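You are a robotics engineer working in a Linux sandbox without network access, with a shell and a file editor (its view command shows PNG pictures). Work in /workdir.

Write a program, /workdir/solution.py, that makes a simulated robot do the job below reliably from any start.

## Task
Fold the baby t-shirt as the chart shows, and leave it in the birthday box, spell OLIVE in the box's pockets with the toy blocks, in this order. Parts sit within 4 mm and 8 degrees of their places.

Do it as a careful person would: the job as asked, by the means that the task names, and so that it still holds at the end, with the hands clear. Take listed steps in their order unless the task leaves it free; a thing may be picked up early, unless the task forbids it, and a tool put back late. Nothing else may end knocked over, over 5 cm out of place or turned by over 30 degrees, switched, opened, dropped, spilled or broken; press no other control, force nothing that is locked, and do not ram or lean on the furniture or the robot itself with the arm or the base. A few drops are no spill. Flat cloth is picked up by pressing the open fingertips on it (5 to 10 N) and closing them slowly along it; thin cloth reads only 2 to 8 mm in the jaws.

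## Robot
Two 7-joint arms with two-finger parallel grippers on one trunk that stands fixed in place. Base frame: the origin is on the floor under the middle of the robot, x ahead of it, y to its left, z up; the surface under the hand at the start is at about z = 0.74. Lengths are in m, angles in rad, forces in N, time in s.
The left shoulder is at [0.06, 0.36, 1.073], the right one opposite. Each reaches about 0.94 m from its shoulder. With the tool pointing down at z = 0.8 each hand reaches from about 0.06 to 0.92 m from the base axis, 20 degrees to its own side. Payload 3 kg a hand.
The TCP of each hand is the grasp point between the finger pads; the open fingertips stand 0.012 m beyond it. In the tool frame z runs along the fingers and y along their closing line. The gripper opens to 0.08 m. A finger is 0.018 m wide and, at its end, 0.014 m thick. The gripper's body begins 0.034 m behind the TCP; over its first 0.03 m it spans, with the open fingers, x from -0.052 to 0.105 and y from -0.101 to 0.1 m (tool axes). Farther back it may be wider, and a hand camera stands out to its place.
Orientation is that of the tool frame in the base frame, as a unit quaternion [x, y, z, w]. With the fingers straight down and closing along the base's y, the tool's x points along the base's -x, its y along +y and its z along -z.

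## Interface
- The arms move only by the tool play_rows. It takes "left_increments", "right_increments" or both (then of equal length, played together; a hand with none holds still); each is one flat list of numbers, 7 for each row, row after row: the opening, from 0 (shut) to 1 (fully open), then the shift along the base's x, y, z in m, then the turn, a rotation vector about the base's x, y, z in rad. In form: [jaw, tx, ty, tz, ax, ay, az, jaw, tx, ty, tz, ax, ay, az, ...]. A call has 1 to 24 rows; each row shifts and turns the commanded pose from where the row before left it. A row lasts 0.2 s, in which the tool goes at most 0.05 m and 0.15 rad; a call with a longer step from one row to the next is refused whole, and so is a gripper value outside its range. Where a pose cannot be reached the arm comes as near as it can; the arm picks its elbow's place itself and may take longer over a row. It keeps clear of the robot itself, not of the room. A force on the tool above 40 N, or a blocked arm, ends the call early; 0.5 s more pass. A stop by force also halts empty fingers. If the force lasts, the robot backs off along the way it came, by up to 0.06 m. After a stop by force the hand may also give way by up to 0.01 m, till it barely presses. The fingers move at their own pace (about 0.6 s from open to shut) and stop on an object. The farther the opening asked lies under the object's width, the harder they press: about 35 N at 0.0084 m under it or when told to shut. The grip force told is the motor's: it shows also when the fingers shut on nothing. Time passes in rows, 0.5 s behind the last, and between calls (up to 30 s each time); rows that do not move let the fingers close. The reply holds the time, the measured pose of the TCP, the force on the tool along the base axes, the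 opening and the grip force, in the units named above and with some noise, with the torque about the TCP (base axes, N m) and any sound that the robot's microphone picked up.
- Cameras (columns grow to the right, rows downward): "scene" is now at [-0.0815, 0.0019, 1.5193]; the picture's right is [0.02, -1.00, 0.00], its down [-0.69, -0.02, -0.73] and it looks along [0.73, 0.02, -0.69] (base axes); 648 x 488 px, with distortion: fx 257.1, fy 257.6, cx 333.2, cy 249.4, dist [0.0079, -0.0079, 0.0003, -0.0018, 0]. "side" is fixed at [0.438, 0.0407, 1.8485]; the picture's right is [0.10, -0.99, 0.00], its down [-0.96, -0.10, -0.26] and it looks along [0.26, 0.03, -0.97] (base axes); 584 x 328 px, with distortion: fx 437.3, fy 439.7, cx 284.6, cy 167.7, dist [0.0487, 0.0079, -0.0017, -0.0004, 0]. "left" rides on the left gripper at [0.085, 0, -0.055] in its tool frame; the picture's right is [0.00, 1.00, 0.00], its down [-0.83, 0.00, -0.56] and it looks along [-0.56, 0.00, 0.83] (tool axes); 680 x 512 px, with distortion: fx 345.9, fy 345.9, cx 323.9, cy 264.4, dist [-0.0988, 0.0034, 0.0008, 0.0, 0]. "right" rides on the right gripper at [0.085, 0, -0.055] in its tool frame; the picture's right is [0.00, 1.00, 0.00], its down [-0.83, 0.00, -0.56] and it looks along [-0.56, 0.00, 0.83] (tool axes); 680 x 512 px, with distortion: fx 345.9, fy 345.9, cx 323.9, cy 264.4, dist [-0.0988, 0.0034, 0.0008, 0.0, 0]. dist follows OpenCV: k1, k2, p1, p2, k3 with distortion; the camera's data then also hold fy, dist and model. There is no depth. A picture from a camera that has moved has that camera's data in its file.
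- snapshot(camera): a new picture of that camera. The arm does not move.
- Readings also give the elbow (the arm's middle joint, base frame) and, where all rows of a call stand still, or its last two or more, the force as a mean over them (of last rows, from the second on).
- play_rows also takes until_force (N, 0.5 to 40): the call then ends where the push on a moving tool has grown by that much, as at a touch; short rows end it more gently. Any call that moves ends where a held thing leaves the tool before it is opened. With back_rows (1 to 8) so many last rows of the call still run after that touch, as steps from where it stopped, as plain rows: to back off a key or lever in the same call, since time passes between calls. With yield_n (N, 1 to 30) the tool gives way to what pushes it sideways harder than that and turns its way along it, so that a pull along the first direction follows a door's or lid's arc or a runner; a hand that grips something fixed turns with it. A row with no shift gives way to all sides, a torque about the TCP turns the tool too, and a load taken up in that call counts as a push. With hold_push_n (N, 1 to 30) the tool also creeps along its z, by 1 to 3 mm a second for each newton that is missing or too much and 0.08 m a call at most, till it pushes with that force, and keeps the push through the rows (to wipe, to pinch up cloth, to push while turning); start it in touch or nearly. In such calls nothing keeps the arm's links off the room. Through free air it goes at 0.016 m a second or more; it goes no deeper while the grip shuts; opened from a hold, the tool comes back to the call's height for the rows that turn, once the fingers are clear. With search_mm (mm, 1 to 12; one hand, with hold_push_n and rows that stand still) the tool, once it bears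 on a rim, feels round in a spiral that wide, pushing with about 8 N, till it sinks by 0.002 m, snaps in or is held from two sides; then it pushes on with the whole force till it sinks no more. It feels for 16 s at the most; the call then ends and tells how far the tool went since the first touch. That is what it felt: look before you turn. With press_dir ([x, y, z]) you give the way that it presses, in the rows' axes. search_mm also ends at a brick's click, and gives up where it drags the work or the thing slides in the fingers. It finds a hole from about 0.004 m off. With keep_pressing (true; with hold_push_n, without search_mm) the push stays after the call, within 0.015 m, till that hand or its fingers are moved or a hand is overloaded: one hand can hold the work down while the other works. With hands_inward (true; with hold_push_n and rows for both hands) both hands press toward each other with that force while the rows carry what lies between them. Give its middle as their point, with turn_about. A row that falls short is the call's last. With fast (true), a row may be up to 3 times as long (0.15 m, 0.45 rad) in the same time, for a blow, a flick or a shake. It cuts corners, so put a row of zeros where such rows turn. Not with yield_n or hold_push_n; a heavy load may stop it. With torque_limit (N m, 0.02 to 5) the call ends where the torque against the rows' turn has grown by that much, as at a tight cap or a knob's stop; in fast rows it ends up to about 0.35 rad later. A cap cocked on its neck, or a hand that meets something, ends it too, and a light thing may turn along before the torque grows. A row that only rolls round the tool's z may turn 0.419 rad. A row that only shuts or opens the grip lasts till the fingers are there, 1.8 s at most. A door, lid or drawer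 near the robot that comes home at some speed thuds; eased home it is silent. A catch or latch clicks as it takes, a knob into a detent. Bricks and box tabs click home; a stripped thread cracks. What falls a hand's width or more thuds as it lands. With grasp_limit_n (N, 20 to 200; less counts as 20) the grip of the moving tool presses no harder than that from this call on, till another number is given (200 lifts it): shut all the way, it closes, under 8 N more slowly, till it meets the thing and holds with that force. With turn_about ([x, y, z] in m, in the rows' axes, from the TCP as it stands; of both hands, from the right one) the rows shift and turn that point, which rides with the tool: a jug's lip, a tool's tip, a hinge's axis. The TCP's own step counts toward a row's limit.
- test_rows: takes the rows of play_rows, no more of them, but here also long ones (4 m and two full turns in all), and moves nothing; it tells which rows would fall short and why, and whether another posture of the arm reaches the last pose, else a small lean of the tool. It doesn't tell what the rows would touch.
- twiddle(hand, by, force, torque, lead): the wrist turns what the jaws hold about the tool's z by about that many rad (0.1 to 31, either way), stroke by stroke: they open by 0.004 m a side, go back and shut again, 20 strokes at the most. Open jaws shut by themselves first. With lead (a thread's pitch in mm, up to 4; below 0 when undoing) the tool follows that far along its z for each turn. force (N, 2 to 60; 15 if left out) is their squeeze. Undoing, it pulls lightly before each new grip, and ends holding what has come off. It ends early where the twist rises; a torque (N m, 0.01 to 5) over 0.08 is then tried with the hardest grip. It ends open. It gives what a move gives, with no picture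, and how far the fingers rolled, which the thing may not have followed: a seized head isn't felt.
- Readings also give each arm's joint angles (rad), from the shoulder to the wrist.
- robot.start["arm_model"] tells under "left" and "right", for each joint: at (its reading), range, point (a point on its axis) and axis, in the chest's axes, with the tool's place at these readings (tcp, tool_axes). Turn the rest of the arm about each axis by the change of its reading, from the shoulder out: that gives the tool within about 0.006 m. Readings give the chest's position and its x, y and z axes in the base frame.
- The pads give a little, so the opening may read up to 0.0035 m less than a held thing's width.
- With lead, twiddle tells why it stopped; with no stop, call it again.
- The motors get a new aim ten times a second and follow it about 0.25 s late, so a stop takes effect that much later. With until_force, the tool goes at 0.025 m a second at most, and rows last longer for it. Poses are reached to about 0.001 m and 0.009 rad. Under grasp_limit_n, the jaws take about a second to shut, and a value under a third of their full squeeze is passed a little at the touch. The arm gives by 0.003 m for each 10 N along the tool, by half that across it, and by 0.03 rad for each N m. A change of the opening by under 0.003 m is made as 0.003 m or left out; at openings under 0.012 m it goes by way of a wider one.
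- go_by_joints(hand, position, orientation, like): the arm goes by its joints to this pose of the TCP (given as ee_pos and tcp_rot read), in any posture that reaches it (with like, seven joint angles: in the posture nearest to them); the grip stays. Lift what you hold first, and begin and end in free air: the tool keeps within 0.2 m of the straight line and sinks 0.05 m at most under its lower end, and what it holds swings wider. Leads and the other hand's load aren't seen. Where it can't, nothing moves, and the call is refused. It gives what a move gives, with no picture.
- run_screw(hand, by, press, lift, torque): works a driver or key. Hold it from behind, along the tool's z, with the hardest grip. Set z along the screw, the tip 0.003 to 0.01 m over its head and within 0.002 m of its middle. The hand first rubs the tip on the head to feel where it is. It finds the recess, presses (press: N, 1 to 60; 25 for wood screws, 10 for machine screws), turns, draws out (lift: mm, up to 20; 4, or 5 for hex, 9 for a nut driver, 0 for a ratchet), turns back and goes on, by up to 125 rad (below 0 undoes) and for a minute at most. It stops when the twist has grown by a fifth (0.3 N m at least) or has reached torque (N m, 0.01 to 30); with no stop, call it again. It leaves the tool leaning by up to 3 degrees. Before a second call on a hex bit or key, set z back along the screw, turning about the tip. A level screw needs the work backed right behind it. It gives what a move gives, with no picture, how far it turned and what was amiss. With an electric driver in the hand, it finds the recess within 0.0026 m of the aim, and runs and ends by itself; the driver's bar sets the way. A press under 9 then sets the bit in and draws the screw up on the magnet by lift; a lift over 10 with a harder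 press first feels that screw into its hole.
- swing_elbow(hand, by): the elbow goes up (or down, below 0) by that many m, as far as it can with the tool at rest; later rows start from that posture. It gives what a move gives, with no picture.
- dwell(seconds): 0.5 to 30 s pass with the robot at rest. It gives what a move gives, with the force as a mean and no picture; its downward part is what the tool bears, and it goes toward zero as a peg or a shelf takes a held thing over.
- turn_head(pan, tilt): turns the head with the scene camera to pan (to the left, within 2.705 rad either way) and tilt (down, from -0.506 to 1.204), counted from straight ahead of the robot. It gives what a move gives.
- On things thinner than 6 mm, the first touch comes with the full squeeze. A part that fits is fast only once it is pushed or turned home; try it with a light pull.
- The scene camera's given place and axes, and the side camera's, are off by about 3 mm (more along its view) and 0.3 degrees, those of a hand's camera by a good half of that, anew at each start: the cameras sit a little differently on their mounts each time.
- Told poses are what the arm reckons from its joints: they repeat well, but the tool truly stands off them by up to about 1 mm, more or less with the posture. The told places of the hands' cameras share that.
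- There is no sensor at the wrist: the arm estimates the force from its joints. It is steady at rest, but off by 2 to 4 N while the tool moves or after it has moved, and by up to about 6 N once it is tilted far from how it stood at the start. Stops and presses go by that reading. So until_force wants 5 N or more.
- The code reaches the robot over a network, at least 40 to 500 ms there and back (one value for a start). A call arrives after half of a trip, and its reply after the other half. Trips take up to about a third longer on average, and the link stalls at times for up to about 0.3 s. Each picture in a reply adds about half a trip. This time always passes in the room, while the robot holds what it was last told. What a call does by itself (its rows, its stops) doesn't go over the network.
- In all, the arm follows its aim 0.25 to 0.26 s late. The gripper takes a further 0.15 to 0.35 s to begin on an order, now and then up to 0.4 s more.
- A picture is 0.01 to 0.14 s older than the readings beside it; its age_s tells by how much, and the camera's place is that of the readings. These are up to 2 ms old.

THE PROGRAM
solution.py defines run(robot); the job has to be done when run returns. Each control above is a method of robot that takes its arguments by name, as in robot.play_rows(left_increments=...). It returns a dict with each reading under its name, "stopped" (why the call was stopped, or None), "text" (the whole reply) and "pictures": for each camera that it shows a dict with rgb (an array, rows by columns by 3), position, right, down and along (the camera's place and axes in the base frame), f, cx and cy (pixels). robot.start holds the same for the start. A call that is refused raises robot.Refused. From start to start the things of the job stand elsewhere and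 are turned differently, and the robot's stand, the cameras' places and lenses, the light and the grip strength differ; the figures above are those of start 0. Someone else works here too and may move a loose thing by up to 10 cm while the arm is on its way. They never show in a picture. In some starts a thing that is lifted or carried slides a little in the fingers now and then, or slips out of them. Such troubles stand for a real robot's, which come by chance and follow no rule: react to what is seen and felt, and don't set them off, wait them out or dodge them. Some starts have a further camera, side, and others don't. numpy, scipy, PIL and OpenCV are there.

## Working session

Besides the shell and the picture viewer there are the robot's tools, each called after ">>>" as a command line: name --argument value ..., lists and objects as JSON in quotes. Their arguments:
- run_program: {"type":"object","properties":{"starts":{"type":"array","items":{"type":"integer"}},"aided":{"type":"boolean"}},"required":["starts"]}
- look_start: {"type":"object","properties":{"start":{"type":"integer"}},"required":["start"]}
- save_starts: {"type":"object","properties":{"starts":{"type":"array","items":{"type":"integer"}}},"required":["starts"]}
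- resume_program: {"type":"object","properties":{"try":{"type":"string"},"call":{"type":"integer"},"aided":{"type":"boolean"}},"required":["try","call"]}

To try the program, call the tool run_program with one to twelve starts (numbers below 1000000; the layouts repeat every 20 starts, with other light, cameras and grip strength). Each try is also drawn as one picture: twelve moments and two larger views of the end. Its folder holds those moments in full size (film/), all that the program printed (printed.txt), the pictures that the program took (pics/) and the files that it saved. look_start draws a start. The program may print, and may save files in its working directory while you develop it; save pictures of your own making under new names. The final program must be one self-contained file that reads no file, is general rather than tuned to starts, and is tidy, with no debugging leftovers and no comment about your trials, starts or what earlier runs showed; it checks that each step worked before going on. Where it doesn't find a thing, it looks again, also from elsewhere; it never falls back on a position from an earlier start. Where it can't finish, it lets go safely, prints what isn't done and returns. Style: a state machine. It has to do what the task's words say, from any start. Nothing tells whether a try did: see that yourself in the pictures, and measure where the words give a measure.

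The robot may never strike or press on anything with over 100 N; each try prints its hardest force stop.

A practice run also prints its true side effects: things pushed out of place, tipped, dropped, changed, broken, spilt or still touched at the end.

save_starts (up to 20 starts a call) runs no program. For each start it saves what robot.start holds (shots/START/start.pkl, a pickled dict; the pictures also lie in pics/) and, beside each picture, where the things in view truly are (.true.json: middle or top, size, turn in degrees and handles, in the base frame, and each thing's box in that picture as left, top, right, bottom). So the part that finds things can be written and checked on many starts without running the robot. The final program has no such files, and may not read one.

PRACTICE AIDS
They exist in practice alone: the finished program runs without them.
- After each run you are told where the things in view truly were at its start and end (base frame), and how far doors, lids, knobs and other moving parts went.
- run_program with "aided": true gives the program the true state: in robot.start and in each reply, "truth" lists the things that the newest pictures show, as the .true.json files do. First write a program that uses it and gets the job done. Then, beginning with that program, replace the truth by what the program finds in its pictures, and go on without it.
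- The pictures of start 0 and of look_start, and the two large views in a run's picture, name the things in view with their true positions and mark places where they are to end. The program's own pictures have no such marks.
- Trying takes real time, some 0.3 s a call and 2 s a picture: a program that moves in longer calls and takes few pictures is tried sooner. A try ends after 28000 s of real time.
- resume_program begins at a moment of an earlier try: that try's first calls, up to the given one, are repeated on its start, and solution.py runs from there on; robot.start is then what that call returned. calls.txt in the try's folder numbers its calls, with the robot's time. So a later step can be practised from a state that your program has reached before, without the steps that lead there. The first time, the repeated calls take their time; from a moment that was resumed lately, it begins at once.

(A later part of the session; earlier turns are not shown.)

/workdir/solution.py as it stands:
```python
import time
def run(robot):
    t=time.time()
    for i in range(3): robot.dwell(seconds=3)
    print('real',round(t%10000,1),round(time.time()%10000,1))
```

```bash
cd /workdir && cat lib3.py
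```

```text
def look(r,at=(0.61,0.05,1.08)):
    r.move({'left':[(at,tool(0,16),0.6)],'right':[([0.55,-0.33,0.95],tool(90),0.35)]})
    c=r.snap('left'); r.ps(); return outline(c)
def hq(h,n):
    y=(az(n)+90)%180-90
    return tool(y+(-90 if h=='left' else 90))
def pinch(r,W,op=0.3,f=4,z=0.7565,z0=0.82):
    r.move({h:[([*W[h][0],z0],W[h][1],op),([*W[h][0],z+0.012],W[h][1]),([*W[h][0],z],W[h][1])] for h in W})
    r.play({h:[[op]+[0]*6,[0]*7] for h in W},hold_push_n=f); r.info('shut',W)
    weak=[h for h in W if r.last[h+'_grip_force']<12]
    if weak:
        r.play({h:[[0,0,0,0.003,0,0,0],[min(1,r.last[h+'_width']/0.08+0.08),0,0,0,0,0,0],[0]*7] for h in weak}); r.info('firm',W)
def release(r,hs,n,wipe=0.004,op=0.25,rise=0.004,k=1):
    r.play({h:[[op,0,0,0,0,0,0]]+[[op,*(wipe*np.array(n)/k),rise/k,0,0,0]]*k+[[op,0,0,0.01,0,0,0]] for h in hs})
    r.move({h:[(r.pos(h)+[0,0,0.06],)] for h in hs})
def spread(r,o):
    d=0.07; sep=0.28; A=np.array([0.690,0.157]);H=o['H']
    r.move({'left':[([0.66,0.2,0.88],tool(-90,-10),0.3)],'right':[([0.68,-0.05,0.88],tool(90,-10),0.3)]})
    pinch(r,{'right':(H,tool(o['hy'],-10)),'left':(A,tool(-90,-10))})
    yl=0.185; yr=yl-sep; QL,QR=tool(-90),tool(90)
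    r.move({'left':[([0.66,0.17,0.9],QL),([0.56,yl,1.06+d],),([0.45,yl,1.03+d],)],'right':[([0.66,-0.06,0.9],QR),([0.56,yr,1.06],),([0.45,yr,1.03],)]}); r.info('up')
    X=0.84; e=o['e']; zr=o['zr']
    r.move({'left':[([0.45,yl,0.80+d],),([0.47+d,yl,0.785],),([X-0.025,yl,0.775],QL),([X,yl+0.005,0.762],QL)],
           'right':[([0.45,yr,0.80],),([0.47,yr,0.785],),([X-0.025-e,yr,max(zr,0.775)],QR),([X-e,yr+0.005,zr],QR)]}); r.info('laid')
    if o['wipe']:
        r.play({'left':[[0.25]+[0]*6]+[[0.25,0,0,0.012,0,0,0]]*3,'right':[[o['wop']]+[0]*6]+[[o['wop'],o['wipe']/3,0,0,0,0,0]]*3})
    release(r,SH,[0,0])
def arc(r,G,c=0.2,zend=0.766,N=8,step=0.03,Q=None):
    W={h:[] for h in G}; z0={h:r.pos(h)[2] for h in G}
    for i in range(1,N+1):
        t=np.pi*i/N
        for h,g in G.items():
            p=r.pos(h)[:2]; m=(p+g)/2; e=(p-g)/2; d=np.linalg.norm(e); k=1-c*np.sin(t)
            W[h].append(([*(m+e*k*np.cos(t)),z0[h]+(zend-z0[h])*i/N+d*k*np.sin(t)],Q(h,i/N)))
    r.move(W,step=step); r.info('folded',G)
def collar(P,u):
    v=rot2(u,-90); top=ext(P,u); Q=P[(P-top)@u>-0.03]; c=np.median(Q@v)
    a=ext(Q[Q@v>c],u+0.2*v); b=ext(Q[Q@v<c],u-0.2*v); return (a+b)/2
def side(r,P,nk,u,n,m,o,lean):
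    Q=P[((P-nk)@u>-0.19)&((P-nk)@n>0.145)]
    up=ext(Q,n+0.5*u); lo=ext(Q,n-0.8*u); s=up*0.55+lo*0.45
    B=Q[np.abs((Q-s)@u)<0.003]; s=ext(B,n)-0.009*n; s=s+max(0,0.528-s[0])/-n[0]*-n if n[0]<0 else s
    B=P[(P-nk)@u<-0.25]; hem=ext(B,n-u); hem=hem+0.018*u; hem=ext(B[np.abs((B-hem)@u)<0.003],n)-0.008*n
    mir=lambda p:p-2*((p-m)@n)*n
    G={'left':s,'right':hem}; print('side',G,'nk',nk,'u',u)
    r.move({h:[([*G[h],0.87],hq(h,n),0.3)] for h in G})
    pinch(r,{h:(G[h],hq(h,n)) for h in G})
    arc(r,{h:mir(G[h]) for h in G},Q=lambda h,t:leaned(hq(h,n),-n,lean*t))
    release(r,G,-n,wipe=o['fw'],k=2)
def strip(P,u):
    a,n1=edge_line(P,rot2(u,-90),0.15,0.92); b,n2=edge_line(P,rot2(u,90),0.15,0.92)
    v=unit(n1-n2); u=rot2(v,90); c=(a+b)/2; s=(P-c)@u; w=(P-c)@v
    hem=np.percentile(s[(s<s.min()+0.03)&(np.abs(w)<0.05)],50)
    prof=[round(float(np.ptp(w[np.abs(s-x)<0.003])),3) for x in np.linspace(s.max()-0.035,hem+0.015,6)]
    print('strip len',round(s.max()-hem,3),'widths',prof,'collar off',round((collar(P,u)-c)@v,3),'u',u)
    return c+s.max()*u,c+hem*u,u,v
def press_move(r,W,f=4,z=0.763,op=0.5):
    r.move({h:[([*W[h][0][0],0.85],W[h][0][1],op),([*W[h][0][0],z+0.012],W[h][0][1]),([*W[h][0][0],z],W[h][0][1])] for h in W})
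    r.play({h:[[op]+[0]*6]*2 for h in W},hold_push_n=f); r.info('pressed',W)
    r.move({h:[([*p,r.pos(h)[2]],q) for p,q in W[h][1:]] for h in W},step=0.02,astep=0.1,hold_push_n=f); r.info('pushed',W)
    r.move({h:[(r.pos(h)+[0,0,0.07],)] for h in W})
def sides(r,o):
    P=look(r)
    u=unit([-0.2,1])
    def frame(P):
        nk=collar(P,u); h2=ext(P,[-0.5,-1]); uu=rot2(unit(nk-h2),20); return nk,uu,rot2(uu,-90),h2
    nk,u,v,h2=frame(P)
    if o['sweep']:
        h1=ext(P,v-u); p=h1+0.022*u; q=tool(az(v))
        r.move({'left':[([0.6,0.3,1.0],tool(-45))],'right':[([*p,0.87],q,0.15)]})
        r.go('right',([*(p-0.06*v),0.79],q),([*(p-0.06*v),o['sweep']],q),([*(p+0.04*v),o['sweep']],q),step=0.02); r.info('swept',['right'])
        r.go('right',(r.pos('right')+[0,0,0.07],))
        P=look(r); nk,u,v,h2=frame(P)
    side(r,P,nk,u,v,nk+0.076*v,o,o['lean'])
    P=look(r)
    m,v=edge_line(P,v); u=rot2(v,90); nk=collar(P,u); on=lambda x:m+((nk-m)@u+x)*u-0.014*v
    sh=np.array([o['sh'],0]); W={'left':on(-0.08),'right':on(-0.27)}
    r.move({h:[([*W[h],0.87],hq(h,v),0.1)] for h in W})
    press_move(r,{h:[(W[h],hq(h,v)),(W[h]+sh,hq(h,v))] for h in W},op=0.1)
    P=look(r)
    m,v=edge_line(P,v); u=rot2(v,90); nk=collar(P,u); print('far edge from collar',(m-nk)@v)
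    side(r,P,nk,u,-v,m-0.153*v,o,0)
    P=look(r)
    return strip(P,u)
```

```bash
cd /workdir && cat lib2.py; echo ------; cat exp009.py; echo -----; cat fake.py; echo ----; cat o.py; echo ---; cat seq.py
```

```text
import time, pickle
import numpy as np, cv2
from scipy.spatial.transform import Rotation as Rot
DOWN = Rot.from_quat([0, 1, 0, 0])
def tool(yaw=0.0, pitch=0.0, roll=0.0):
    return Rot.from_euler('ZYX', [yaw, pitch, roll], degrees=True) * DOWN
_log=open('log.txt','w')
np.set_printoptions(precision=4,suppress=True)
def print(*a):
    _log.write(' '.join(str(x) for x in a)+'\n'); _log.flush()
SH={'left':np.array([0.06,0.36,1.073]),'right':np.array([0.06,-0.36,1.073])}
LIM=0.708
def stretch(h,p,z):
    v=SH[h]-(np.array(p)-0.207*z); a=v@z
    return np.hypot(a,np.linalg.norm(v-a*z)-0.088)
def unit(v): return np.array(v)/np.linalg.norm(v)
def rot2(v,deg):
    c,s=np.cos(np.radians(deg)),np.sin(np.radians(deg)); return np.array([c*v[0]-s*v[1],s*v[0]+c*v[1]])
def az(v): return np.degrees(np.arctan2(v[1],v[0]))
def ext(P,d): return P[np.argmax(P@np.array(d))]
def leaned(q,n,deg):
    """wrist moves toward n"""
    return Rot.from_rotvec(np.radians(deg)*np.array([-n[1],n[0],0]))*q
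def reach(h,p,q):
    z=q.apply([0,0,1])
    if stretch(h,p,z)<=LIM: return q
    n=unit(SH[h][:2]-np.array(p[:2])); T=Rot.from_rotvec(np.radians(np.arange(0,70,0.5))[:,None]*np.array([-n[1],n[0],0]))
    s=np.array([stretch(h,p,w) for w in T.apply(z)])
    return T[int(np.argmax(s<=LIM) if s.min()<=LIM else s.argmin())]*q
class R:
    def __init__(s, robot):
        s.r = robot; s.last = robot.start
        if 'left_ee_pos' not in s.last: s.last=robot.dwell(seconds=0.5)
        s.jaw = {h: min(1.0, s.last[h+'_width']/0.08) if s.last[h+'_grip_force']<3 else 0.0 for h in SH}
        s.truth=s.last.get('truth')
    def pos(s,h): return np.array(s.last[h+'_ee_pos'])
    def rot(s,h): return Rot.from_quat(s.last[h+'_tcp_rot'])
    def info(s,tag='',hs=SH):
        l=s.last
        print(f"[{tag}] t={l['time_s']:.1f}",' | '.join(f"{h[0]} {l[h+'_ee_pos']} w {l[h+'_width']} Fz {l[h+'_force'][2]} g {l[h+'_grip_force']} tilt {np.degrees(np.arccos(min(1,-s.rot(h).apply([0,0,1])[2]))):.0f}" for h in hs))
    def shirt(s):
        for t in s.truth or []:
            if 'shirt' in t.get('name',''): return t
    def ps(s,tag=''):
        t=s.shirt()
        if t: print('   shirt',tag,{k:t[k] for k in t if k not in('name','corners')})
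    def move(s,W,step=0.05,astep=0.145,**kw):
        cur={h:(s.pos(h),s.rot(h)) for h in W}; rows={h:[] for h in W}
        for i in range(len(next(iter(W.values())))):
            goal={}
            for h in W:
                p,q,j=(list(W[h][i])+[None,None])[:3]
                p=cur[h][0] if p is None else np.array(p,float); q=cur[h][1] if q is None else q
                if j is not None: s.jaw[h]=j
                goal[h]=(p,reach(h,p,q))
            n=max(1,max(int(np.ceil(max(np.linalg.norm(goal[h][0]-cur[h][0])/step*1.001,(goal[h][1]*cur[h][1].inv()).magnitude()/astep))) for h in W))
            while True:
                new={}
                for h in W:
                    d=(goal[h][0]-cur[h][0])/n; w=(goal[h][1]*cur[h][1].inv()).as_rotvec()/n
                    Q=[cur[h][1]]+[reach(h,cur[h][0]+d*k,Rot.from_rotvec(w*k)*cur[h][1]) for k in range(1,n)]+[goal[h][1]]
                    new[h]=[[s.jaw[h],*d,*(b*a.inv()).as_rotvec()] for a,b in zip(Q,Q[1:])]
                if max(np.linalg.norm(x[4:]) for h in W for x in new[h])<0.149 or n>60: break
                n+=1
            for h in W: rows[h]+=new[h]
            cur=goal
        s.play(rows,**kw)
        e=max(np.linalg.norm(s.pos(h)-cur[h][0]) for h in W)
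        if e>0.008 and not kw: print('SHORT',{h:(cur[h][0],s.pos(h)) for h in W},[x for x in s.last['text'].split('\n') if 'row' in x])
        return e<0.008
    def play(s,rows,**kw):
        N=len(next(iter(rows.values())))
        for i in range(0,N,24):
            a={h+'_increments':[float(x) for r in rows[h][i:i+24] for x in r] for h in rows}
            s.last=s.r.play_rows(**a,**kw)
            for h in rows: s.jaw[h]=rows[h][min(N,i+24)-1][0]
            if s.last['stopped']:
                print('STOP',s.last['stopped'][:110]); break
        return s.last
    def go(s,h,*w,**kw): return s.move({h:list(w)},**kw)
    def snap(s,c):
        r=s.r.snapshot(camera=c)
        s.truth=r.get('truth') or s.truth
        return r['pictures'][c]
IDS= {0: [0.6577, -0.0452, 1.0077], 1: [0.6605, -0.153, 1.0781], 2: [0.5659, -0.1448, 1.0394], 3: [0.5265, -0.13, 1.0866], 4: [0.5378, -0.1067, 1.015], 5: [0.6299, -0.1142, 1.0629], 6: [0.6469, -0.1997, 1.0478], 7: [0.5886, -0.1674, 1.0523], 8: [0.6442, -0.1307, 1.0904], 9: [0.5019, -0.229, 1.0721], 10: [0.4821, -0.0498, 1.0445], 11: [0.6222, -0.1398, 1.0833], 12: [0.6463, -0.1083, 1.0255], 13: [0.5315, -0.1118, 1.0808], 14: [0.6714, -0.1139, 1.0905], 15: [0.48, -0.0727, 1.0371], 16: [0.6711, -0.1308, 1.0329], 17: [0.4089, -0.039, 1.0803], 18: [0.5803, -0.1012, 1.0886], 19: [0.5134, -0.0854, 0.9853]}
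def sid(robot):
    p=np.array(robot.start['right_ee_pos'])
    return min(IDS,key=lambda k:np.linalg.norm(p-IDS[k]))
def project(c,P):
    d=P-np.array(c['position']); z=np.maximum(d@np.array(c['along']),1e-3); x=d@np.array(c['right'])/z; y=d@np.array(c['down'])/z
    k1,k2,p1,p2,k3=c.get('dist',[0]*5); r2=np.minimum(x*x+y*y,2.5); g=1+k1*r2+k2*r2*r2
    return np.stack([c['cx']+c['f']*(x*g+2*p1*x*y+p2*(r2+2*x*x)),c['cy']+c.get('fy',c['f'])*(y*g+p1*(r2+2*y*y)+2*p2*x*y)],-1)
def outline(c,z=0.746,x0=0.44,x1=0.93,y0=-0.5,y1=0.4,res=0.001):
    X,Y=np.meshgrid(np.arange(x1,x0,-res),np.arange(y1,y0,-res),indexing='ij')
    uv=project(c,np.stack([X,Y,np.full_like(X,z)],-1)).astype(np.float32)
    im=cv2.GaussianBlur(cv2.remap(c['rgb'],uv[...,0],uv[...,1],cv2.INTER_LINEAR).astype(np.float32),(0,0),1)
    r,g,b=im[...,0],im[...,1],im[...,2]; s=r+g+b+20
    m=(((g-r)/s>0.07)&(np.abs(b-g)/s<0.065)).astype(np.uint8)
    m=cv2.morphologyEx(m,cv2.MORPH_OPEN,np.ones((3,3)))
    cs,_=cv2.findContours(m,cv2.RETR_EXTERNAL,cv2.CHAIN_APPROX_NONE)
    k=max(cs,key=cv2.contourArea)[:,0,:]
    return np.stack([x1-k[:,1]*res,y1-k[:,0]*res],-1)
def edge_line(P,n,lo=0.1,hi=0.9):
    """line through the outline's side that faces n; returns point, outward normal"""
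    for it in range(2):
        t=np.array([-n[1],n[0]]); s=P@t; a,b=s.min(),s.max(); pts=[]
        for x in np.linspace(a+lo*(b-a),a+hi*(b-a),25):
            Q=P[np.abs(s-x)<0.002]; pts.append(ext(Q,n))
        pts=np.array(pts); k=np.polyfit(pts@t,pts@n,1); n=unit(n-k[0]*t)
    return pts.mean(0),n
------
import time, pickle
import numpy as np, cv2
from scipy.spatial.transform import Rotation as Rot
DOWN = Rot.from_quat([0, 1, 0, 0])
def tool(yaw=0.0, pitch=0.0, roll=0.0):
    return Rot.from_euler('ZYX', [yaw, pitch, roll], degrees=True) * DOWN
_log=open('log.txt','w')
np.set_printoptions(precision=4,suppress=True)
def print(*a):
    _log.write(' '.join(str(x) for x in a)+'\n'); _log.flush()
SH={'left':np.array([0.06,0.36,1.073]),'right':np.array([0.06,-0.36,1.073])}
LIM=0.708
def stretch(h,p,z):
    v=SH[h]-(np.array(p)-0.207*z); a=v@z
    return np.hypot(a,np.linalg.norm(v-a*z)-0.088)
def unit(v): return np.array(v)/np.linalg.norm(v)
def rot2(v,deg):
    c,s=np.cos(np.radians(deg)),np.sin(np.radians(deg)); return np.array([c*v[0]-s*v[1],s*v[0]+c*v[1]])
def az(v): return np.degrees(np.arctan2(v[1],v[0]))
def ext(P,d): return P[np.argmax(P@np.array(d))]
def leaned(q,n,deg):
    """wrist moves toward n"""
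    return Rot.from_rotvec(np.radians(deg)*np.array([-n[1],n[0],0]))*q
def reach(h,p,q):
    z=q.apply([0,0,1])
    if stretch(h,p,z)<=LIM: return q
    n=unit(SH[h][:2]-np.array(p[:2])); T=Rot.from_rotvec(np.radians(np.arange(0,70,0.5))[:,None]*np.array([-n[1],n[0],0]))
    s=np.array([stretch(h,p,w) for w in T.apply(z)])
    return T[int(np.argmax(s<=LIM) if s.min()<=LIM else s.argmin())]*q
class R:
    def __init__(s, robot):
        s.r = robot; s.last = robot.start
        if 'left_ee_pos' not in s.last: s.last=robot.dwell(seconds=0.5)
        s.jaw = {h: min(1.0, s.last[h+'_width']/0.08) if s.last[h+'_grip_force']<3 else 0.0 for h in SH}
        s.truth=s.last.get('truth')
    def pos(s,h): return np.array(s.last[h+'_ee_pos'])
    def rot(s,h): return Rot.from_quat(s.last[h+'_tcp_rot'])
    def info(s,tag='',hs=SH):
        l=s.last
        print(f"[{tag}] t={l['time_s']:.1f}",' | '.join(f"{h[0]} {l[h+'_ee_pos']} w {l[h+'_width']} Fz {l[h+'_force'][2]} g {l[h+'_grip_force']} tilt {np.degrees(np.arccos(min(1,-s.rot(h).apply([0,0,1])[2]))):.0f}" for h in hs))
    def shirt(s):
        for t in s.truth or []:
            if 'shirt' in t.get('name',''): return t
    def ps(s,tag=''):
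        t=s.shirt()
        if t: print('   shirt',tag,{k:t[k] for k in t if k not in('name','corners')})
    def move(s,W,step=0.05,astep=0.145,**kw):
        cur={h:(s.pos(h),s.rot(h)) for h in W}; rows={h:[] for h in W}
        for i in range(len(next(iter(W.values())))):
            goal={}
            for h in W:
                p,q,j=(list(W[h][i])+[None,None])[:3]
                p=cur[h][0] if p is None else np.array(p,float); q=cur[h][1] if q is None else q
                if j is not None: s.jaw[h]=j
                goal[h]=(p,reach(h,p,q))
            n=max(1,max(int(np.ceil(max(np.linalg.norm(goal[h][0]-cur[h][0])/step*1.001,(goal[h][1]*cur[h][1].inv()).magnitude()/astep))) for h in W))
            while True:
                new={}
                for h in W:
                    d=(goal[h][0]-cur[h][0])/n; w=(goal[h][1]*cur[h][1].inv()).as_rotvec()/n
                    Q=[cur[h][1]]+[reach(h,cur[h][0]+d*k,Rot.from_rotvec(w*k)*cur[h][1]) for k in range(1,n)]+[goal[h][1]]
                    new[h]=[[s.jaw[h],*d,*(b*a.inv()).as_rotvec()] for a,b in zip(Q,Q[1:])]
                if max(np.linalg.norm(x[4:]) for h in W for x in new[h])<0.149 or n>60: break
                n+=1
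            for h in W: rows[h]+=new[h]
            cur=goal
        s.play(rows,**kw)
        e=max(np.linalg.norm(s.pos(h)-cur[h][0]) for h in W)
        if e>0.008 and not kw: print('SHORT',{h:(cur[h][0],s.pos(h)) for h in W},[x for x in s.last['text'].split('\n') if 'row' in x])
        return e<0.008
    def play(s,rows,**kw):
        N=len(next(iter(rows.values())))
        for i in range(0,N,24):
            a={h+'_increments':[float(x) for r in rows[h][i:i+24] for x in r] for h in rows}
            s.last=s.r.play_rows(**a,**kw)
            for h in rows: s.jaw[h]=rows[h][min(N,i+24)-1][0]
            if s.last['stopped']:
                print('STOP',s.last['stopped'][:110]); break
        return s.last
    def go(s,h,*w,**kw): return s.move({h:list(w)},**kw)
    def snap(s,c):
        r=s.r.snapshot(camera=c)
        s.truth=r.get('truth') or s.truth
        return r['pictures'][c]
IDS= {0: [0.6577, -0.0452, 1.0077], 1: [0.6605, -0.153, 1.0781], 2: [0.5659, -0.1448, 1.0394], 3: [0.5265, -0.13, 1.0866], 4: [0.5378, -0.1067, 1.015], 5: [0.6299, -0.1142, 1.0629], 6: [0.6469, -0.1997, 1.0478], 7: [0.5886, -0.1674, 1.0523], 8: [0.6442, -0.1307, 1.0904], 9: [0.5019, -0.229, 1.0721], 10: [0.4821, -0.0498, 1.0445], 11: [0.6222, -0.1398, 1.0833], 12: [0.6463, -0.1083, 1.0255], 13: [0.5315, -0.1118, 1.0808], 14: [0.6714, -0.1139, 1.0905], 15: [0.48, -0.0727, 1.0371], 16: [0.6711, -0.1308, 1.0329], 17: [0.4089, -0.039, 1.0803], 18: [0.5803, -0.1012, 1.0886], 19: [0.5134, -0.0854, 0.9853]}
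def sid(robot):
    p=np.array(robot.start['right_ee_pos'])
    return min(IDS,key=lambda k:np.linalg.norm(p-IDS[k]))
def project(c,P):
    d=P-np.array(c['position']); z=np.maximum(d@np.array(c['along']),1e-3); x=d@np.array(c['right'])/z; y=d@np.array(c['down'])/z
    k1,k2,p1,p2,k3=c.get('dist',[0]*5); r2=np.minimum(x*x+y*y,2.5); g=1+k1*r2+k2*r2*r2
    return np.stack([c['cx']+c['f']*(x*g+2*p1*x*y+p2*(r2+2*x*x)),c['cy']+c.get('fy',c['f'])*(y*g+p1*(r2+2*y*y)+2*p2*x*y)],-1)
def outline(c,z=0.746,x0=0.44,x1=0.93,y0=-0.5,y1=0.4,res=0.001):
    X,Y=np.meshgrid(np.arange(x1,x0,-res),np.arange(y1,y0,-res),indexing='ij')
    uv=project(c,np.stack([X,Y,np.full_like(X,z)],-1)).astype(np.float32)
    im=cv2.GaussianBlur(cv2.remap(c['rgb'],uv[...,0],uv[...,1],cv2.INTER_LINEAR).astype(np.float32),(0,0),1)
    r,g,b=im[...,0],im[...,1],im[...,2]; s=r+g+b+20
    m=(((g-r)/s>0.07)&(np.abs(b-g)/s<0.065)).astype(np.uint8)
    m=cv2.morphologyEx(m,cv2.MORPH_OPEN,np.ones((3,3)))
    cs,_=cv2.findContours(m,cv2.RETR_EXTERNAL,cv2.CHAIN_APPROX_NONE)
    k=max(cs,key=cv2.contourArea)[:,0,:]
    return np.stack([x1-k[:,1]*res,y1-k[:,0]*res],-1)
def edge_line(P,n,lo=0.1,hi=0.9):
    """line through the outline's side that faces n; returns point, outward normal"""
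    for it in range(2):
        t=np.array([-n[1],n[0]]); s=P@t; a,b=s.min(),s.max(); pts=[]
        for x in np.linspace(a+lo*(b-a),a+hi*(b-a),25):
            Q=P[np.abs(s-x)<0.002]; pts.append(ext(Q,n))
        pts=np.array(pts); k=np.polyfit(pts@t,pts@n,1); n=unit(n-k[0]*t)
    return pts.mean(0),n
def look(r,at=(0.61,0.05,1.08)):
    r.move({'left':[(at,tool(0,16),0.6)],'right':[([0.55,-0.33,0.95],tool(90),0.35)]})
    c=r.snap('left'); r.ps(); return outline(c)
def hq(h,n):
    y=(az(n)+90)%180-90
    return tool(y+(-90 if h=='left' else 90))
def pinch(r,W,op=0.3,f=4,z=0.7565,z0=0.82):
    r.move({h:[([*W[h][0],z0],W[h][1],op),([*W[h][0],z+0.012],W[h][1]),([*W[h][0],z],W[h][1])] for h in W})
    r.play({h:[[op]+[0]*6,[0]*7] for h in W},hold_push_n=f); r.info('shut',W)
    weak=[h for h in W if r.last[h+'_grip_force']<12]
    if weak:
        r.play({h:[[0,0,0,0.003,0,0,0],[min(1,r.last[h+'_width']/0.08+0.08),0,0,0,0,0,0],[0]*7] for h in weak}); r.info('firm',W)
def release(r,hs,n,wipe=0.004,op=0.25,rise=0.004,k=1):
    r.play({h:[[op,0,0,0,0,0,0]]+[[op,*(wipe*np.array(n)/k),rise/k,0,0,0]]*k+[[op,0,0,0.01,0,0,0]] for h in hs})
    r.move({h:[(r.pos(h)+[0,0,0.06],)] for h in hs})
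def spread(r,o):
    d=0.07; sep=0.28; A=np.array([0.690,0.157]);H=o['H']
    r.move({'left':[([0.66,0.2,0.88],tool(-90,-10),0.3)],'right':[([0.68,-0.05,0.88],tool(90,-10),0.3)]})
    pinch(r,{'right':(H,tool(o['hy'],-10)),'left':(A,tool(-90,-10))})
    yl=0.185; yr=yl-sep; QL,QR=tool(-90),tool(90)
    r.move({'left':[([0.66,0.17,0.9],QL),([0.56,yl,1.06+d],),([0.45,yl,1.03+d],)],'right':[([0.66,-0.06,0.9],QR),([0.56,yr,1.06],),([0.45,yr,1.03],)]}); r.info('up')
    X=0.84; e=o['e']; zr=o['zr']
    r.move({'left':[([0.45,yl,0.80+d],),([0.47+d,yl,0.785],),([X-0.025,yl,0.775],QL),([X,yl+0.005,0.762],QL)],
           'right':[([0.45,yr,0.80],),([0.47,yr,0.785],),([X-0.025-e,yr,max(zr,0.775)],QR),([X-e,yr+0.005,zr],QR)]}); r.info('laid')
    if o['wipe']:
        r.play({'left':[[0.25]+[0]*6]+[[0.25,0,0,0.012,0,0,0]]*3,'right':[[o['wop']]+[0]*6]+[[o['wop'],o['wipe']/3,0,0,0,0,0]]*3})
    release(r,SH,[0,0])
def arc(r,G,c=0.2,zend=0.766,N=8,step=0.03,Q=None):
    W={h:[] for h in G}; z0={h:r.pos(h)[2] for h in G}
    for i in range(1,N+1):
        t=np.pi*i/N
        for h,g in G.items():
            p=r.pos(h)[:2]; m=(p+g)/2; e=(p-g)/2; d=np.linalg.norm(e); k=1-c*np.sin(t)
            W[h].append(([*(m+e*k*np.cos(t)),z0[h]+(zend-z0[h])*i/N+d*k*np.sin(t)],Q(h,i/N)))
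    r.move(W,step=step); r.info('folded',G)
def collar(P,u):
    v=rot2(u,-90); top=ext(P,u); Q=P[(P-top)@u>-0.03]; c=np.median(Q@v)
    a=ext(Q[Q@v>c],u+0.2*v); b=ext(Q[Q@v<c],u-0.2*v); return (a+b)/2
def side(r,P,nk,u,n,m,o,lean):
    Q=P[((P-nk)@u>-0.19)&((P-nk)@n>0.145)]
    up=ext(Q,n+0.5*u); lo=ext(Q,n-0.8*u); s=up*0.55+lo*0.45
    B=Q[np.abs((Q-s)@u)<0.003]; s=ext(B,n)-0.009*n; s=s+max(0,0.528-s[0])/-n[0]*-n if n[0]<0 else s
    B=P[(P-nk)@u<-0.25]; hem=ext(B,n-u); hem=hem+0.018*u; hem=ext(B[np.abs((B-hem)@u)<0.003],n)-0.008*n
    mir=lambda p:p-2*((p-m)@n)*n
    G={'left':s,'right':hem}; print('side',G,'nk',nk,'u',u)
    r.move({h:[([*G[h],0.87],hq(h,n),0.3)] for h in G})
    pinch(r,{h:(G[h],hq(h,n)) for h in G})
    arc(r,{h:mir(G[h]) for h in G},Q=lambda h,t:leaned(hq(h,n),-n,lean*t))
    release(r,G,-n,wipe=o['fw'],k=2)
def strip(P,u):
    a,n1=edge_line(P,rot2(u,-90),0.15,0.92); b,n2=edge_line(P,rot2(u,90),0.15,0.92)
    v=unit(n1-n2); u=rot2(v,90); c=(a+b)/2; s=(P-c)@u; w=(P-c)@v
    hem=np.percentile(s[(s<s.min()+0.03)&(np.abs(w)<0.05)],50)
    prof=[round(float(np.ptp(w[np.abs(s-x)<0.003])),3) for x in np.linspace(s.max()-0.035,hem+0.015,6)]
    print('strip len',round(s.max()-hem,3),'widths',prof,'collar off',round((collar(P,u)-c)@v,3),'u',u)
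    return c+s.max()*u,c+hem*u,u,v
def press_move(r,W,f=4,z=0.763,op=0.5):
    r.move({h:[([*W[h][0][0],0.85],W[h][0][1],op),([*W[h][0][0],z+0.012],W[h][0][1]),([*W[h][0][0],z],W[h][0][1])] for h in W})
    r.play({h:[[op]+[0]*6]*2 for h in W},hold_push_n=f); r.info('pressed',W)
    r.move({h:[([*p,r.pos(h)[2]],q) for p,q in W[h][1:]] for h in W},step=0.02,astep=0.1,hold_push_n=f); r.info('pushed',W)
    r.move({h:[(r.pos(h)+[0,0,0.07],)] for h in W})
def sides(r,o):
    P=look(r)
    u=unit([-0.2,1])
    def frame(P):
        nk=collar(P,u); h2=ext(P,[-0.5,-1]); uu=rot2(unit(nk-h2),20); return nk,uu,rot2(uu,-90),h2
    nk,u,v,h2=frame(P)
    if o['sweep']:
        h1=ext(P,v-u); p=h1+0.022*u; q=tool(az(v))
        r.move({'left':[([0.6,0.3,1.0],tool(-45))],'right':[([*p,0.87],q,0.15)]})
        r.go('right',([*(p-0.06*v),0.79],q),([*(p-0.06*v),o['sweep']],q),([*(p+0.04*v),o['sweep']],q),step=0.02); r.info('swept',['right'])
        r.go('right',(r.pos('right')+[0,0,0.07],))
        P=look(r); nk,u,v,h2=frame(P)
    side(r,P,nk,u,v,nk+0.076*v,o,o['lean'])
    P=look(r)
    m,v=edge_line(P,v); u=rot2(v,90); nk=collar(P,u); on=lambda x:m+((nk-m)@u+x)*u-0.014*v
    sh=np.array([o['sh'],0]); W={'left':on(-0.08),'right':on(-0.27)}
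    r.move({h:[([*W[h],0.87],hq(h,v),0.1)] for h in W})
    press_move(r,{h:[(W[h],hq(h,v)),(W[h]+sh,hq(h,v))] for h in W},op=0.1)
    P=look(r)
    m,v=edge_line(P,v); u=rot2(v,90); nk=collar(P,u); print('far edge from collar',(m-nk)@v)
    side(r,P,nk,u,-v,m-0.153*v,o,0)
    P=look(r)
    return strip(P,u)
V={0:dict(s6='a',s7='u'),1:dict(s6='a',s7='v',wipe=0.045,zr=0.76),2:dict(s6='b',s7='u',wipe=0.045,zr=0.757,fw=0.02),3:dict(s6='c',s7='u',wipe=0.045,zr=0.763,wop=0.5),
   4:dict(s6='c',s7='two',zr=0.80),5:dict(s6='c',s7='two',sweep=0.7595,fw=0.02),6:dict(s6='c',s7='v',sweep=0.762),8:dict(s6='a',s7='u',op6=0.75,H=(0.742,0.003),hy=0,fw=0.02),
   10:dict(s6='b',s7='u',H=(0.746,0.008),lean=20),11:dict(s6='c',s7='u',H=(0.738,-0.004),wipe=0.045,zr=0.76,lean=20),12:dict(s6='a',s7='u',H=(0.712,0.008),fw=0.02,lean=20),13:dict(s6='c',s7='two',zr=0.83,e=0.09)}
def run(robot):
    r=R(robot); k=sid(robot); t0=time.time()
    o=dict(H=(0.738,0.008),hy=90,e=0.06,zr=0.762,wipe=0,wop=0.25,sweep=0,lean=0,fw=0.004,sh=0.05,op6=1.0); o.update(V[k]); print('exp',k,V[k])
    spread(r,o)
    top,hem,u,v=sides(r,o)
    if o['s6'] in 'ab':
        q=tool(az(v)-90) if o['s6']=='a' else tool(az(v)); p=hem+(0.016 if o['s6']=='a' else 0.009)*u
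        r.go('left',([*p,0.87],q))
        pinch(r,{'left':(p,q)},op=o['op6'] if o['s6']=='a' else 0.3,z=0.759 if o['s6']=='a' else 0.7565)
        m=top-0.182*u; g=p-2*((p-m)@u)*u
        arc(r,{'left':g},Q=lambda h,t:q,zend=0.772,N=10,step=0.04)
        if o['s6']=='a':
            r.play({'left':[[j,0,0,0,0,0,0] for j in (0,0.3,0.6,1.0)]},hold_push_n=3); r.info('opened',['left']); release(r,['left'],u,op=1.0)
        else: release(r,['left'],u,wipe=0.015,k=2)
        P=look(r); top,bot,u,v=strip(P,u)
        p=bot+0.03*u; q=tool(az(v)); g=np.array([0.68,-0.11])
        r.move({'left':[([0.55,0.35,1.0],tool(0))],'right':[([*p,0.87],q)]})
        press_move(r,{'right':[(p,tool(az(v)+90)),(g,tool(90))]},op=0.9,z=0.768); u=np.array([0,1.])
    else:
        c=(top+hem)/2; a0=az(u); a1=22; c1=np.array([0.70,0.05]); W={'left':[],'right':[]}
        for t in np.linspace(0,1,7):
            a=a0+(a1-a0)*t; uu=rot2([1,0],a); cc=c+(c1-c)*t
            W['left'].append((cc+0.10*uu,tool(a-180))); W['right'].append((cc-0.125*uu,tool(a)))
        r.move({h:[([*W[h][0][0],0.87],W[h][0][1])] for h in W})
        press_move(r,W,op=0.9,z=0.764)
        P=look(r); top,hem,u,v=strip(P,rot2([1,0],a1))
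        Q={'left':tool(az(u)-90,-8),'right':tool(az(u)+90,-8)}; G={'left':hem+0.009*u-0.052*v,'right':hem+0.009*u+0.052*v}
        r.move({'left':[([*(G['left']-0.05*v),0.87],Q['left'])],'right':[([*(G['right']+0.08*v),0.87],Q['right'])]})
        pinch(r,{h:(G[h],Q[h]) for h in G},z=0.758)
        sh=-0.07*u
        r.move({h:[([*G[h],0.768],),([*(G[h]+sh),0.768],)] for h in G},step=0.025)
        m=top-0.182*u+sh
        arc(r,{h:G[h]+sh-2*((G[h]+sh-m)@u)*u for h in G},Q=lambda h,t:Q[h],zend=0.772,N=10,step=0.04)
        release(r,G,u,wipe=0.015,k=2)
    P=look(r); top,bot,u,v=strip(P,u)
    Lh=np.linalg.norm(top-bot)
    if o['s7']=='two':
        Q={'left':tool(az(u)-90,-8),'right':tool(az(u)+90,-8)}; G={'left':top-0.035*u-0.052*v,'right':top-0.035*u+0.052*v}
        r.move({'left':[([*(G['left']-0.05*v),0.87],Q['left'])],'right':[([*(G['right']+0.08*v),0.87],Q['right'])]})
        pinch(r,{h:(G[h],Q[h]) for h in G},z=0.762,op=0.55); L=Lh-0.03
        W={h:[([*(G[h]-L*(1-np.cos(t))*u),0.762+L*0.85*np.sin(t)],Q[h]) for t in (0.4,0.8,1.2)]+[([*(G[h]-L*u),0.98],Q[h])] for h in G}
        r.move(W); r.info('up'); r.snap('scene')
        Y={'left':-0.205,'right':-0.309}; Q={'left':tool(-90,-10),'right':tool(90,-6)}; x0=0.765
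        r.move({h:[([0.62,Y[h]+0.1,0.98],Q[h]),([0.70,Y[h],0.97],Q[h]),([x0,Y[h],0.95],Q[h])]+[([x0-L*np.sin(t)*(1-0.15*np.sin(2*t)),Y[h],0.768+L*np.cos(t)*(1-0.15*np.sin(2*t))],Q[h]) for t in np.linspace(0,np.pi/2,5)] for h in G},step=0.04); r.info('laid')
        release(r,G,[-1,0],wipe=0.004,op=0.4)
    else:
        h='right'
        if o['s7']=='u': q=tool(az(u)-90); p=top-0.032*u; op=0.65
        else: q=tool(az(u)); p=top-0.04*u; op=1.0
        r.move({'left':[([0.55,0.35,1.0],tool(0))],'right':[([*p,0.87],q)]})
        pinch(r,{h:(p,q)},z=0.762,op=op); L=Lh-0.025
        r.go(h,*[([*(p-L*(1-np.cos(t))*u),0.762+L*0.85*np.sin(t)],q) for t in (0.4,0.8,1.2)],([*(p-L*u),0.98],q)); r.info('up',[h]); r.snap('scene')
        q=tool(0) if o['s7']=='u' else tool(90); y0=-0.215
        r.go(h,([0.69,y0,0.98],q),*[([0.69,y0-L*np.sin(t)*(1-0.15*np.sin(2*t)),0.77+L*np.cos(t)*(1-0.15*np.sin(2*t))],q) for t in np.linspace(0,np.pi/2,5)],step=0.04); r.info('laid',[h])
        r.play({h:[[j*op,0,0,0,0,0,0] for j in (0,0.3,0.6,1.0)]},hold_push_n=3); r.info('opened',[h]); release(r,[h],[0,0],op=op)
    r.move({'left':[([0.55,0.35,1.0],tool(0))],'right':[([0.62,-0.30,1.0],tool(0,16),1)]})
    r.snap('right'); r.ps()
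    print('real',time.time()-t0)
-----
"""dry run of solution.py on a kinematic stand-in, replaying saved pictures"""
import sys,pickle,numpy as np,glob,o,os
from scipy.spatial.transform import Rotation as Rot
class Fake:
    class Refused(Exception): pass
    def __init__(s,k,pics):
        s.start=pickle.load(open(f'shots/{k}/start.pkl','rb')); s.st=dict(s.start); s.pics=pics; s.st['stopped']=None
    def play_rows(s,left_increments=None,right_increments=None,**kw):
        for h,rows in (('left',left_increments),('right',right_increments)):
            if not rows: continue
            rows=np.array(rows).reshape(-1,7); assert len(rows)<=24
            p=np.array(s.st[h+'_ee_pos']); q=Rot.from_quat(s.st[h+'_tcp_rot'])
            for r in rows:
                assert 0<=r[0]<=1 and np.linalg.norm(r[1:4])<=0.05 and np.linalg.norm(r[4:])<=0.15,(h,r)
                p=p+r[1:4]; q=Rot.from_rotvec(r[4:])*q
            s.st[h+'_ee_pos']=p.round(4).tolist(); s.st[h+'_tcp_rot']=q.as_quat().tolist(); s.st[h+'_width']=max(0.003,r[0]*0.08); s.st[h+'_grip_force']=30 if r[0]==0 else 0
        s.st["time_s"]+=0.5+0.2*len(left_increments or right_increments)/7; return dict(s.st)
    def dwell(s,seconds): return dict(s.st)
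    def snapshot(s,camera):
        if camera=='scene': return {'pictures':s.start['pictures']}
        f=s.pics.pop(0) if len(s.pics)>1 else s.pics[0]
        return {'pictures':{camera:o.load(f)}}
if __name__=='__main__':
    import solution
    for k in eval(sys.argv[1]):
        solution.run(Fake(k,o.pics(sys.argv[2],'*left')))
----
import cv2,numpy as np,sys,glob,os,json
def load(f):
    c=json.load(open(f[:-4]+'.json')); c={k:(np.array(v) if isinstance(v,list) else v) for k,v in c.items()}
    c['rgb']=cv2.imread(f)[:,:,::-1].copy(); return c
def project(c,P):
    d=P-c['position']; z=d@c['along']; z=np.maximum(z,1e-3); x=d@c['right']/z; y=d@c['down']/z
    k1,k2,p1,p2,k3=c['dist']; r2=np.minimum(x*x+y*y,2.5); g=1+k1*r2+k2*r2*r2
    return np.stack([c['cx']+c['f']*(x*g+2*p1*x*y+p2*(r2+2*x*x)),c['cy']+c['fy']*(y*g+p1*(r2+2*y*y)+2*p2*x*y)],-1)
def ortho(c,x0=0.48,x1=0.98,y0=-0.22,y1=0.3,res=0.001,z=0.744,grid=True):
    X,Y=np.meshgrid(np.arange(x1,x0,-res),np.arange(y1,y0,-res),indexing='ij')
    uv=project(c,np.stack([X,Y,np.full_like(X,z)],-1)).astype(np.float32)
    im=cv2.remap(c['rgb'][:,:,::-1],uv[...,0],uv[...,1],cv2.INTER_CUBIC)
    if grid:
        for x in np.arange(np.ceil(x0*20)/20,x1,0.05):
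            for y in np.arange(np.ceil(y0*20)/20,y1,0.05):
                cv2.circle(im,(int(round((y1-y)/res)),int(round((x1-x)/res))),1,(0,0,255),-1)
        for x in np.arange(np.ceil(x0*10)/10,x1,0.1): cv2.putText(im,f'{x:.1f}',(0,int((x1-x)/res)+4),0,0.4,(0,0,255),1)
        for y in np.arange(np.ceil(y0*10)/10,y1,0.1): cv2.putText(im,f'{y:.1f}',(int((y1-y)/res)-10,im.shape[0]-4),0,0.4,(0,0,255),1)
    return im
def mont(ims,cols,out='v/a.png',sc=1):
    H=max(i.shape[0] for i in ims);W=max(i.shape[1] for i in ims)
    o=np.zeros((H*((len(ims)+cols-1)//cols),W*cols,3),np.uint8)
    for k,i in enumerate(ims): o[k//cols*H:k//cols*H+i.shape[0],k%cols*W:k%cols*W+i.shape[1]]=i
    cv2.imwrite(out,cv2.resize(o,None,fx=sc,fy=sc,interpolation=cv2.INTER_AREA if sc<1 else cv2.INTER_CUBIC))
def lab(im,t):
    cv2.putText(im,t,(30,16),0,0.55,(0,0,0),3);cv2.putText(im,t,(30,16),0,0.55,(0,255,255),1);return im
def runs(n): return sorted(glob.glob(f'runs/{n}_*'),key=lambda d:int(''.join(ch for ch in d.split('start')[-1] if ch.isdigit()) or 0))
def pics(d,pat='*'): return [f for f in sorted(glob.glob(f'{d}/pics/{pat}.png')) if '/000_' not in f]
def view(f,mode):
    c=load(f)
    if mode=='o': im=ortho(c,**({'y0':-0.42,'y1':0.1} if f.split('/')[1].endswith('start9') else {}))
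    else:
        im=c['rgb'][:,:,::-1].copy()
        if 'left' in f or 'right' in f: im=cv2.resize(cv2.rotate(im,cv2.ROTATE_180),(520,392),interpolation=cv2.INTER_AREA)
        elif 'scene' in f:
            u,v=project(c,np.array([0.68,0.04,0.92])).astype(int); w=int(c['f']*0.4)
            im=cv2.resize(im[max(v-w,0):v+w,max(u-w,0):u+w],(500,500),interpolation=cv2.INTER_CUBIC)
    return lab(im,f.split('/')[1].split('_')[-1]+' '+os.path.basename(f)[:-4])
if __name__=='__main__':
    # o.py run cols scale spec...   spec = pattern:index:mode
    ims=[]
    for d in runs(sys.argv[1]) if not os.path.isdir(sys.argv[1]) else [sys.argv[1]]:
        for sp in sys.argv[4:]:
            pat,idx,mode=sp.split(':'); fs=pics(d,'*'+pat)
            if idx!='a':
                try: fs=[fs[int(idx)]]
                except IndexError: ims.append(np.zeros((10,10,3),np.uint8)); continue
            ims+=[view(f,mode) for f in fs]
    mont(ims,int(sys.argv[2]),sc=float(sys.argv[3]))
---
import o,sys,cv2,numpy as np
# seq.py run scale starts maxcols [first]
run,sc=sys.argv[1],float(sys.argv[2]); S=sys.argv[3]; n=int(sys.argv[4]); a=int(sys.argv[5]) if len(sys.argv)>5 else 0
ims=[]
for d in o.runs(run):
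    k=d.split('start')[-1]
    if S!='all' and k not in S.split(','): continue
    fs=[f for f in o.pics(d) if 'scene' not in f][a:a+n]; row=[]
    for f in fs:
        c=o.load(f); y=-0.33 if c['position'][1]<-0.2 else 0.0
        row.append(o.lab(o.ortho(c,x0=0.47,x1=0.92,y0=-0.2+y,y1=0.27+y,res=0.001/sc,z=0.748,grid=sc>0.7),k+' '+f.split('/')[-1][:3]))
    ims+=row+[np.zeros((5,5,3),np.uint8)]*(n-len(row))
o.mont(ims,n if n>1 else 4)
```

View /workdir/start0/pics/000_scene.png

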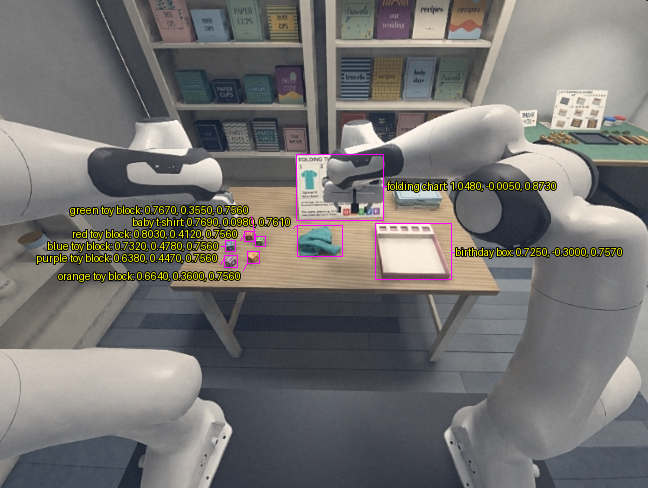

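```bash
cd /workdir && python3 seq.py 009 0.62 0,4,5,13 8 && ls runs/009_start4 runs/009_start4/pics && cat runs/009_start4/log.txt
```

```text
runs/009_start4:
calls.txt
film
film.png
log.txt
pics
printed.txt
solution.py

runs/009_start4/pics:
000_left.json
000_left.png
000_right.json
000_right.png
000_scene.json
000_scene.png
000_side.json
000_side.png
012_left.json
012_left.png
023_left.json
023_left.png
032_left.json
032_left.png
exp 4 {'s6': 'c', 's7': 'two', 'zr': 0.8}
[shut] t=7.3 r [0.7374, 0.008, 0.7558] w 0.0047 Fz 3.5 g 14.1 tilt 10 | l [0.6906, 0.1575, 0.7565] w 0.002 Fz 5.0 g 22.5 tilt 10
[up] t=11.5 l [0.449, 0.1847, 1.0978] w 0.002 Fz -0.5 g 21.8 tilt 0 | r [0.4496, -0.0953, 1.0289] w 0.0047 Fz 0.0 g 13.4 tilt 0
[laid] t=16.1 l [0.8398, 0.1896, 0.7619] w 0.002 Fz 1.0 g 22.2 tilt 4 | r [0.78, -0.0893, 0.7996] w 0.0047 Fz 2.1 g 13.1 tilt 0
   shirt  {'centre': [0.688, 0.045, 0.743], 'top_z': 0.762, 'own_corners': [[0.761, -0.079, 0.753], [0.626, -0.159, 0.747], [0.499, 0.071, 0.699], [0.844, 0.189, 0.744]], 'lies_open': 0.89, 'neck': [0.645, 0.19, 0.742]}
side {'left': array([0.8374, 0.1322]), 'right': array([ 0.8044, -0.0695])} nk [0.641 0.194] u [-0.3073  0.9516]
[shut] t=31.1 l [0.8376, 0.1319, 0.7571] w 0.0 Fz 4.1 g 17.2 tilt 8 | r [0.8045, -0.0701, 0.7573] w 0.0023 Fz 3.7 g 21.7 tilt 4
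[folded] t=34.6 l [0.6634, 0.0755, 0.7644] w 0.0 Fz -0.1 g 18.2 tilt 0 | r [0.8067, -0.0684, 0.764] w 0.0023 Fz 0.1 g 22.2 tilt 4
   shirt  {'centre': [0.693, 0.045, 0.743], 'top_z': 0.761, 'own_corners': [[0.771, -0.081, 0.754], [0.636, -0.162, 0.746], [0.498, 0.064, 0.702], [0.857, 0.189, 0.744]], 'lies_open': 0.91, 'neck': [0.646, 0.189, 0.742]}
[pressed] t=50.5 l [0.819, 0.099, 0.7587] w 0.0082 Fz 0.1 g 0.1 tilt 4 | r [0.785, -0.0888, 0.7592] w 0.0082 Fz 0.4 g 0.0 tilt 0
[pushed] t=52.3 l [0.8687, 0.098, 0.7614] w 0.0078 Fz 1.5 g 0.0 tilt 22 | r [0.8363, -0.0892, 0.7584] w 0.0082 Fz 2.8 g 0.0 tilt 11
   shirt  {'centre': [0.737, 0.043, 0.743], 'top_z': 0.76, 'own_corners': [[0.824, -0.082, 0.749], [0.681, -0.163, 0.745], [0.514, 0.062, 0.746], [0.9, 0.188, 0.744]], 'lies_open': 0.92, 'neck': [0.69, 0.187, 0.742]}
far edge from collar 0.0651916874814176
```

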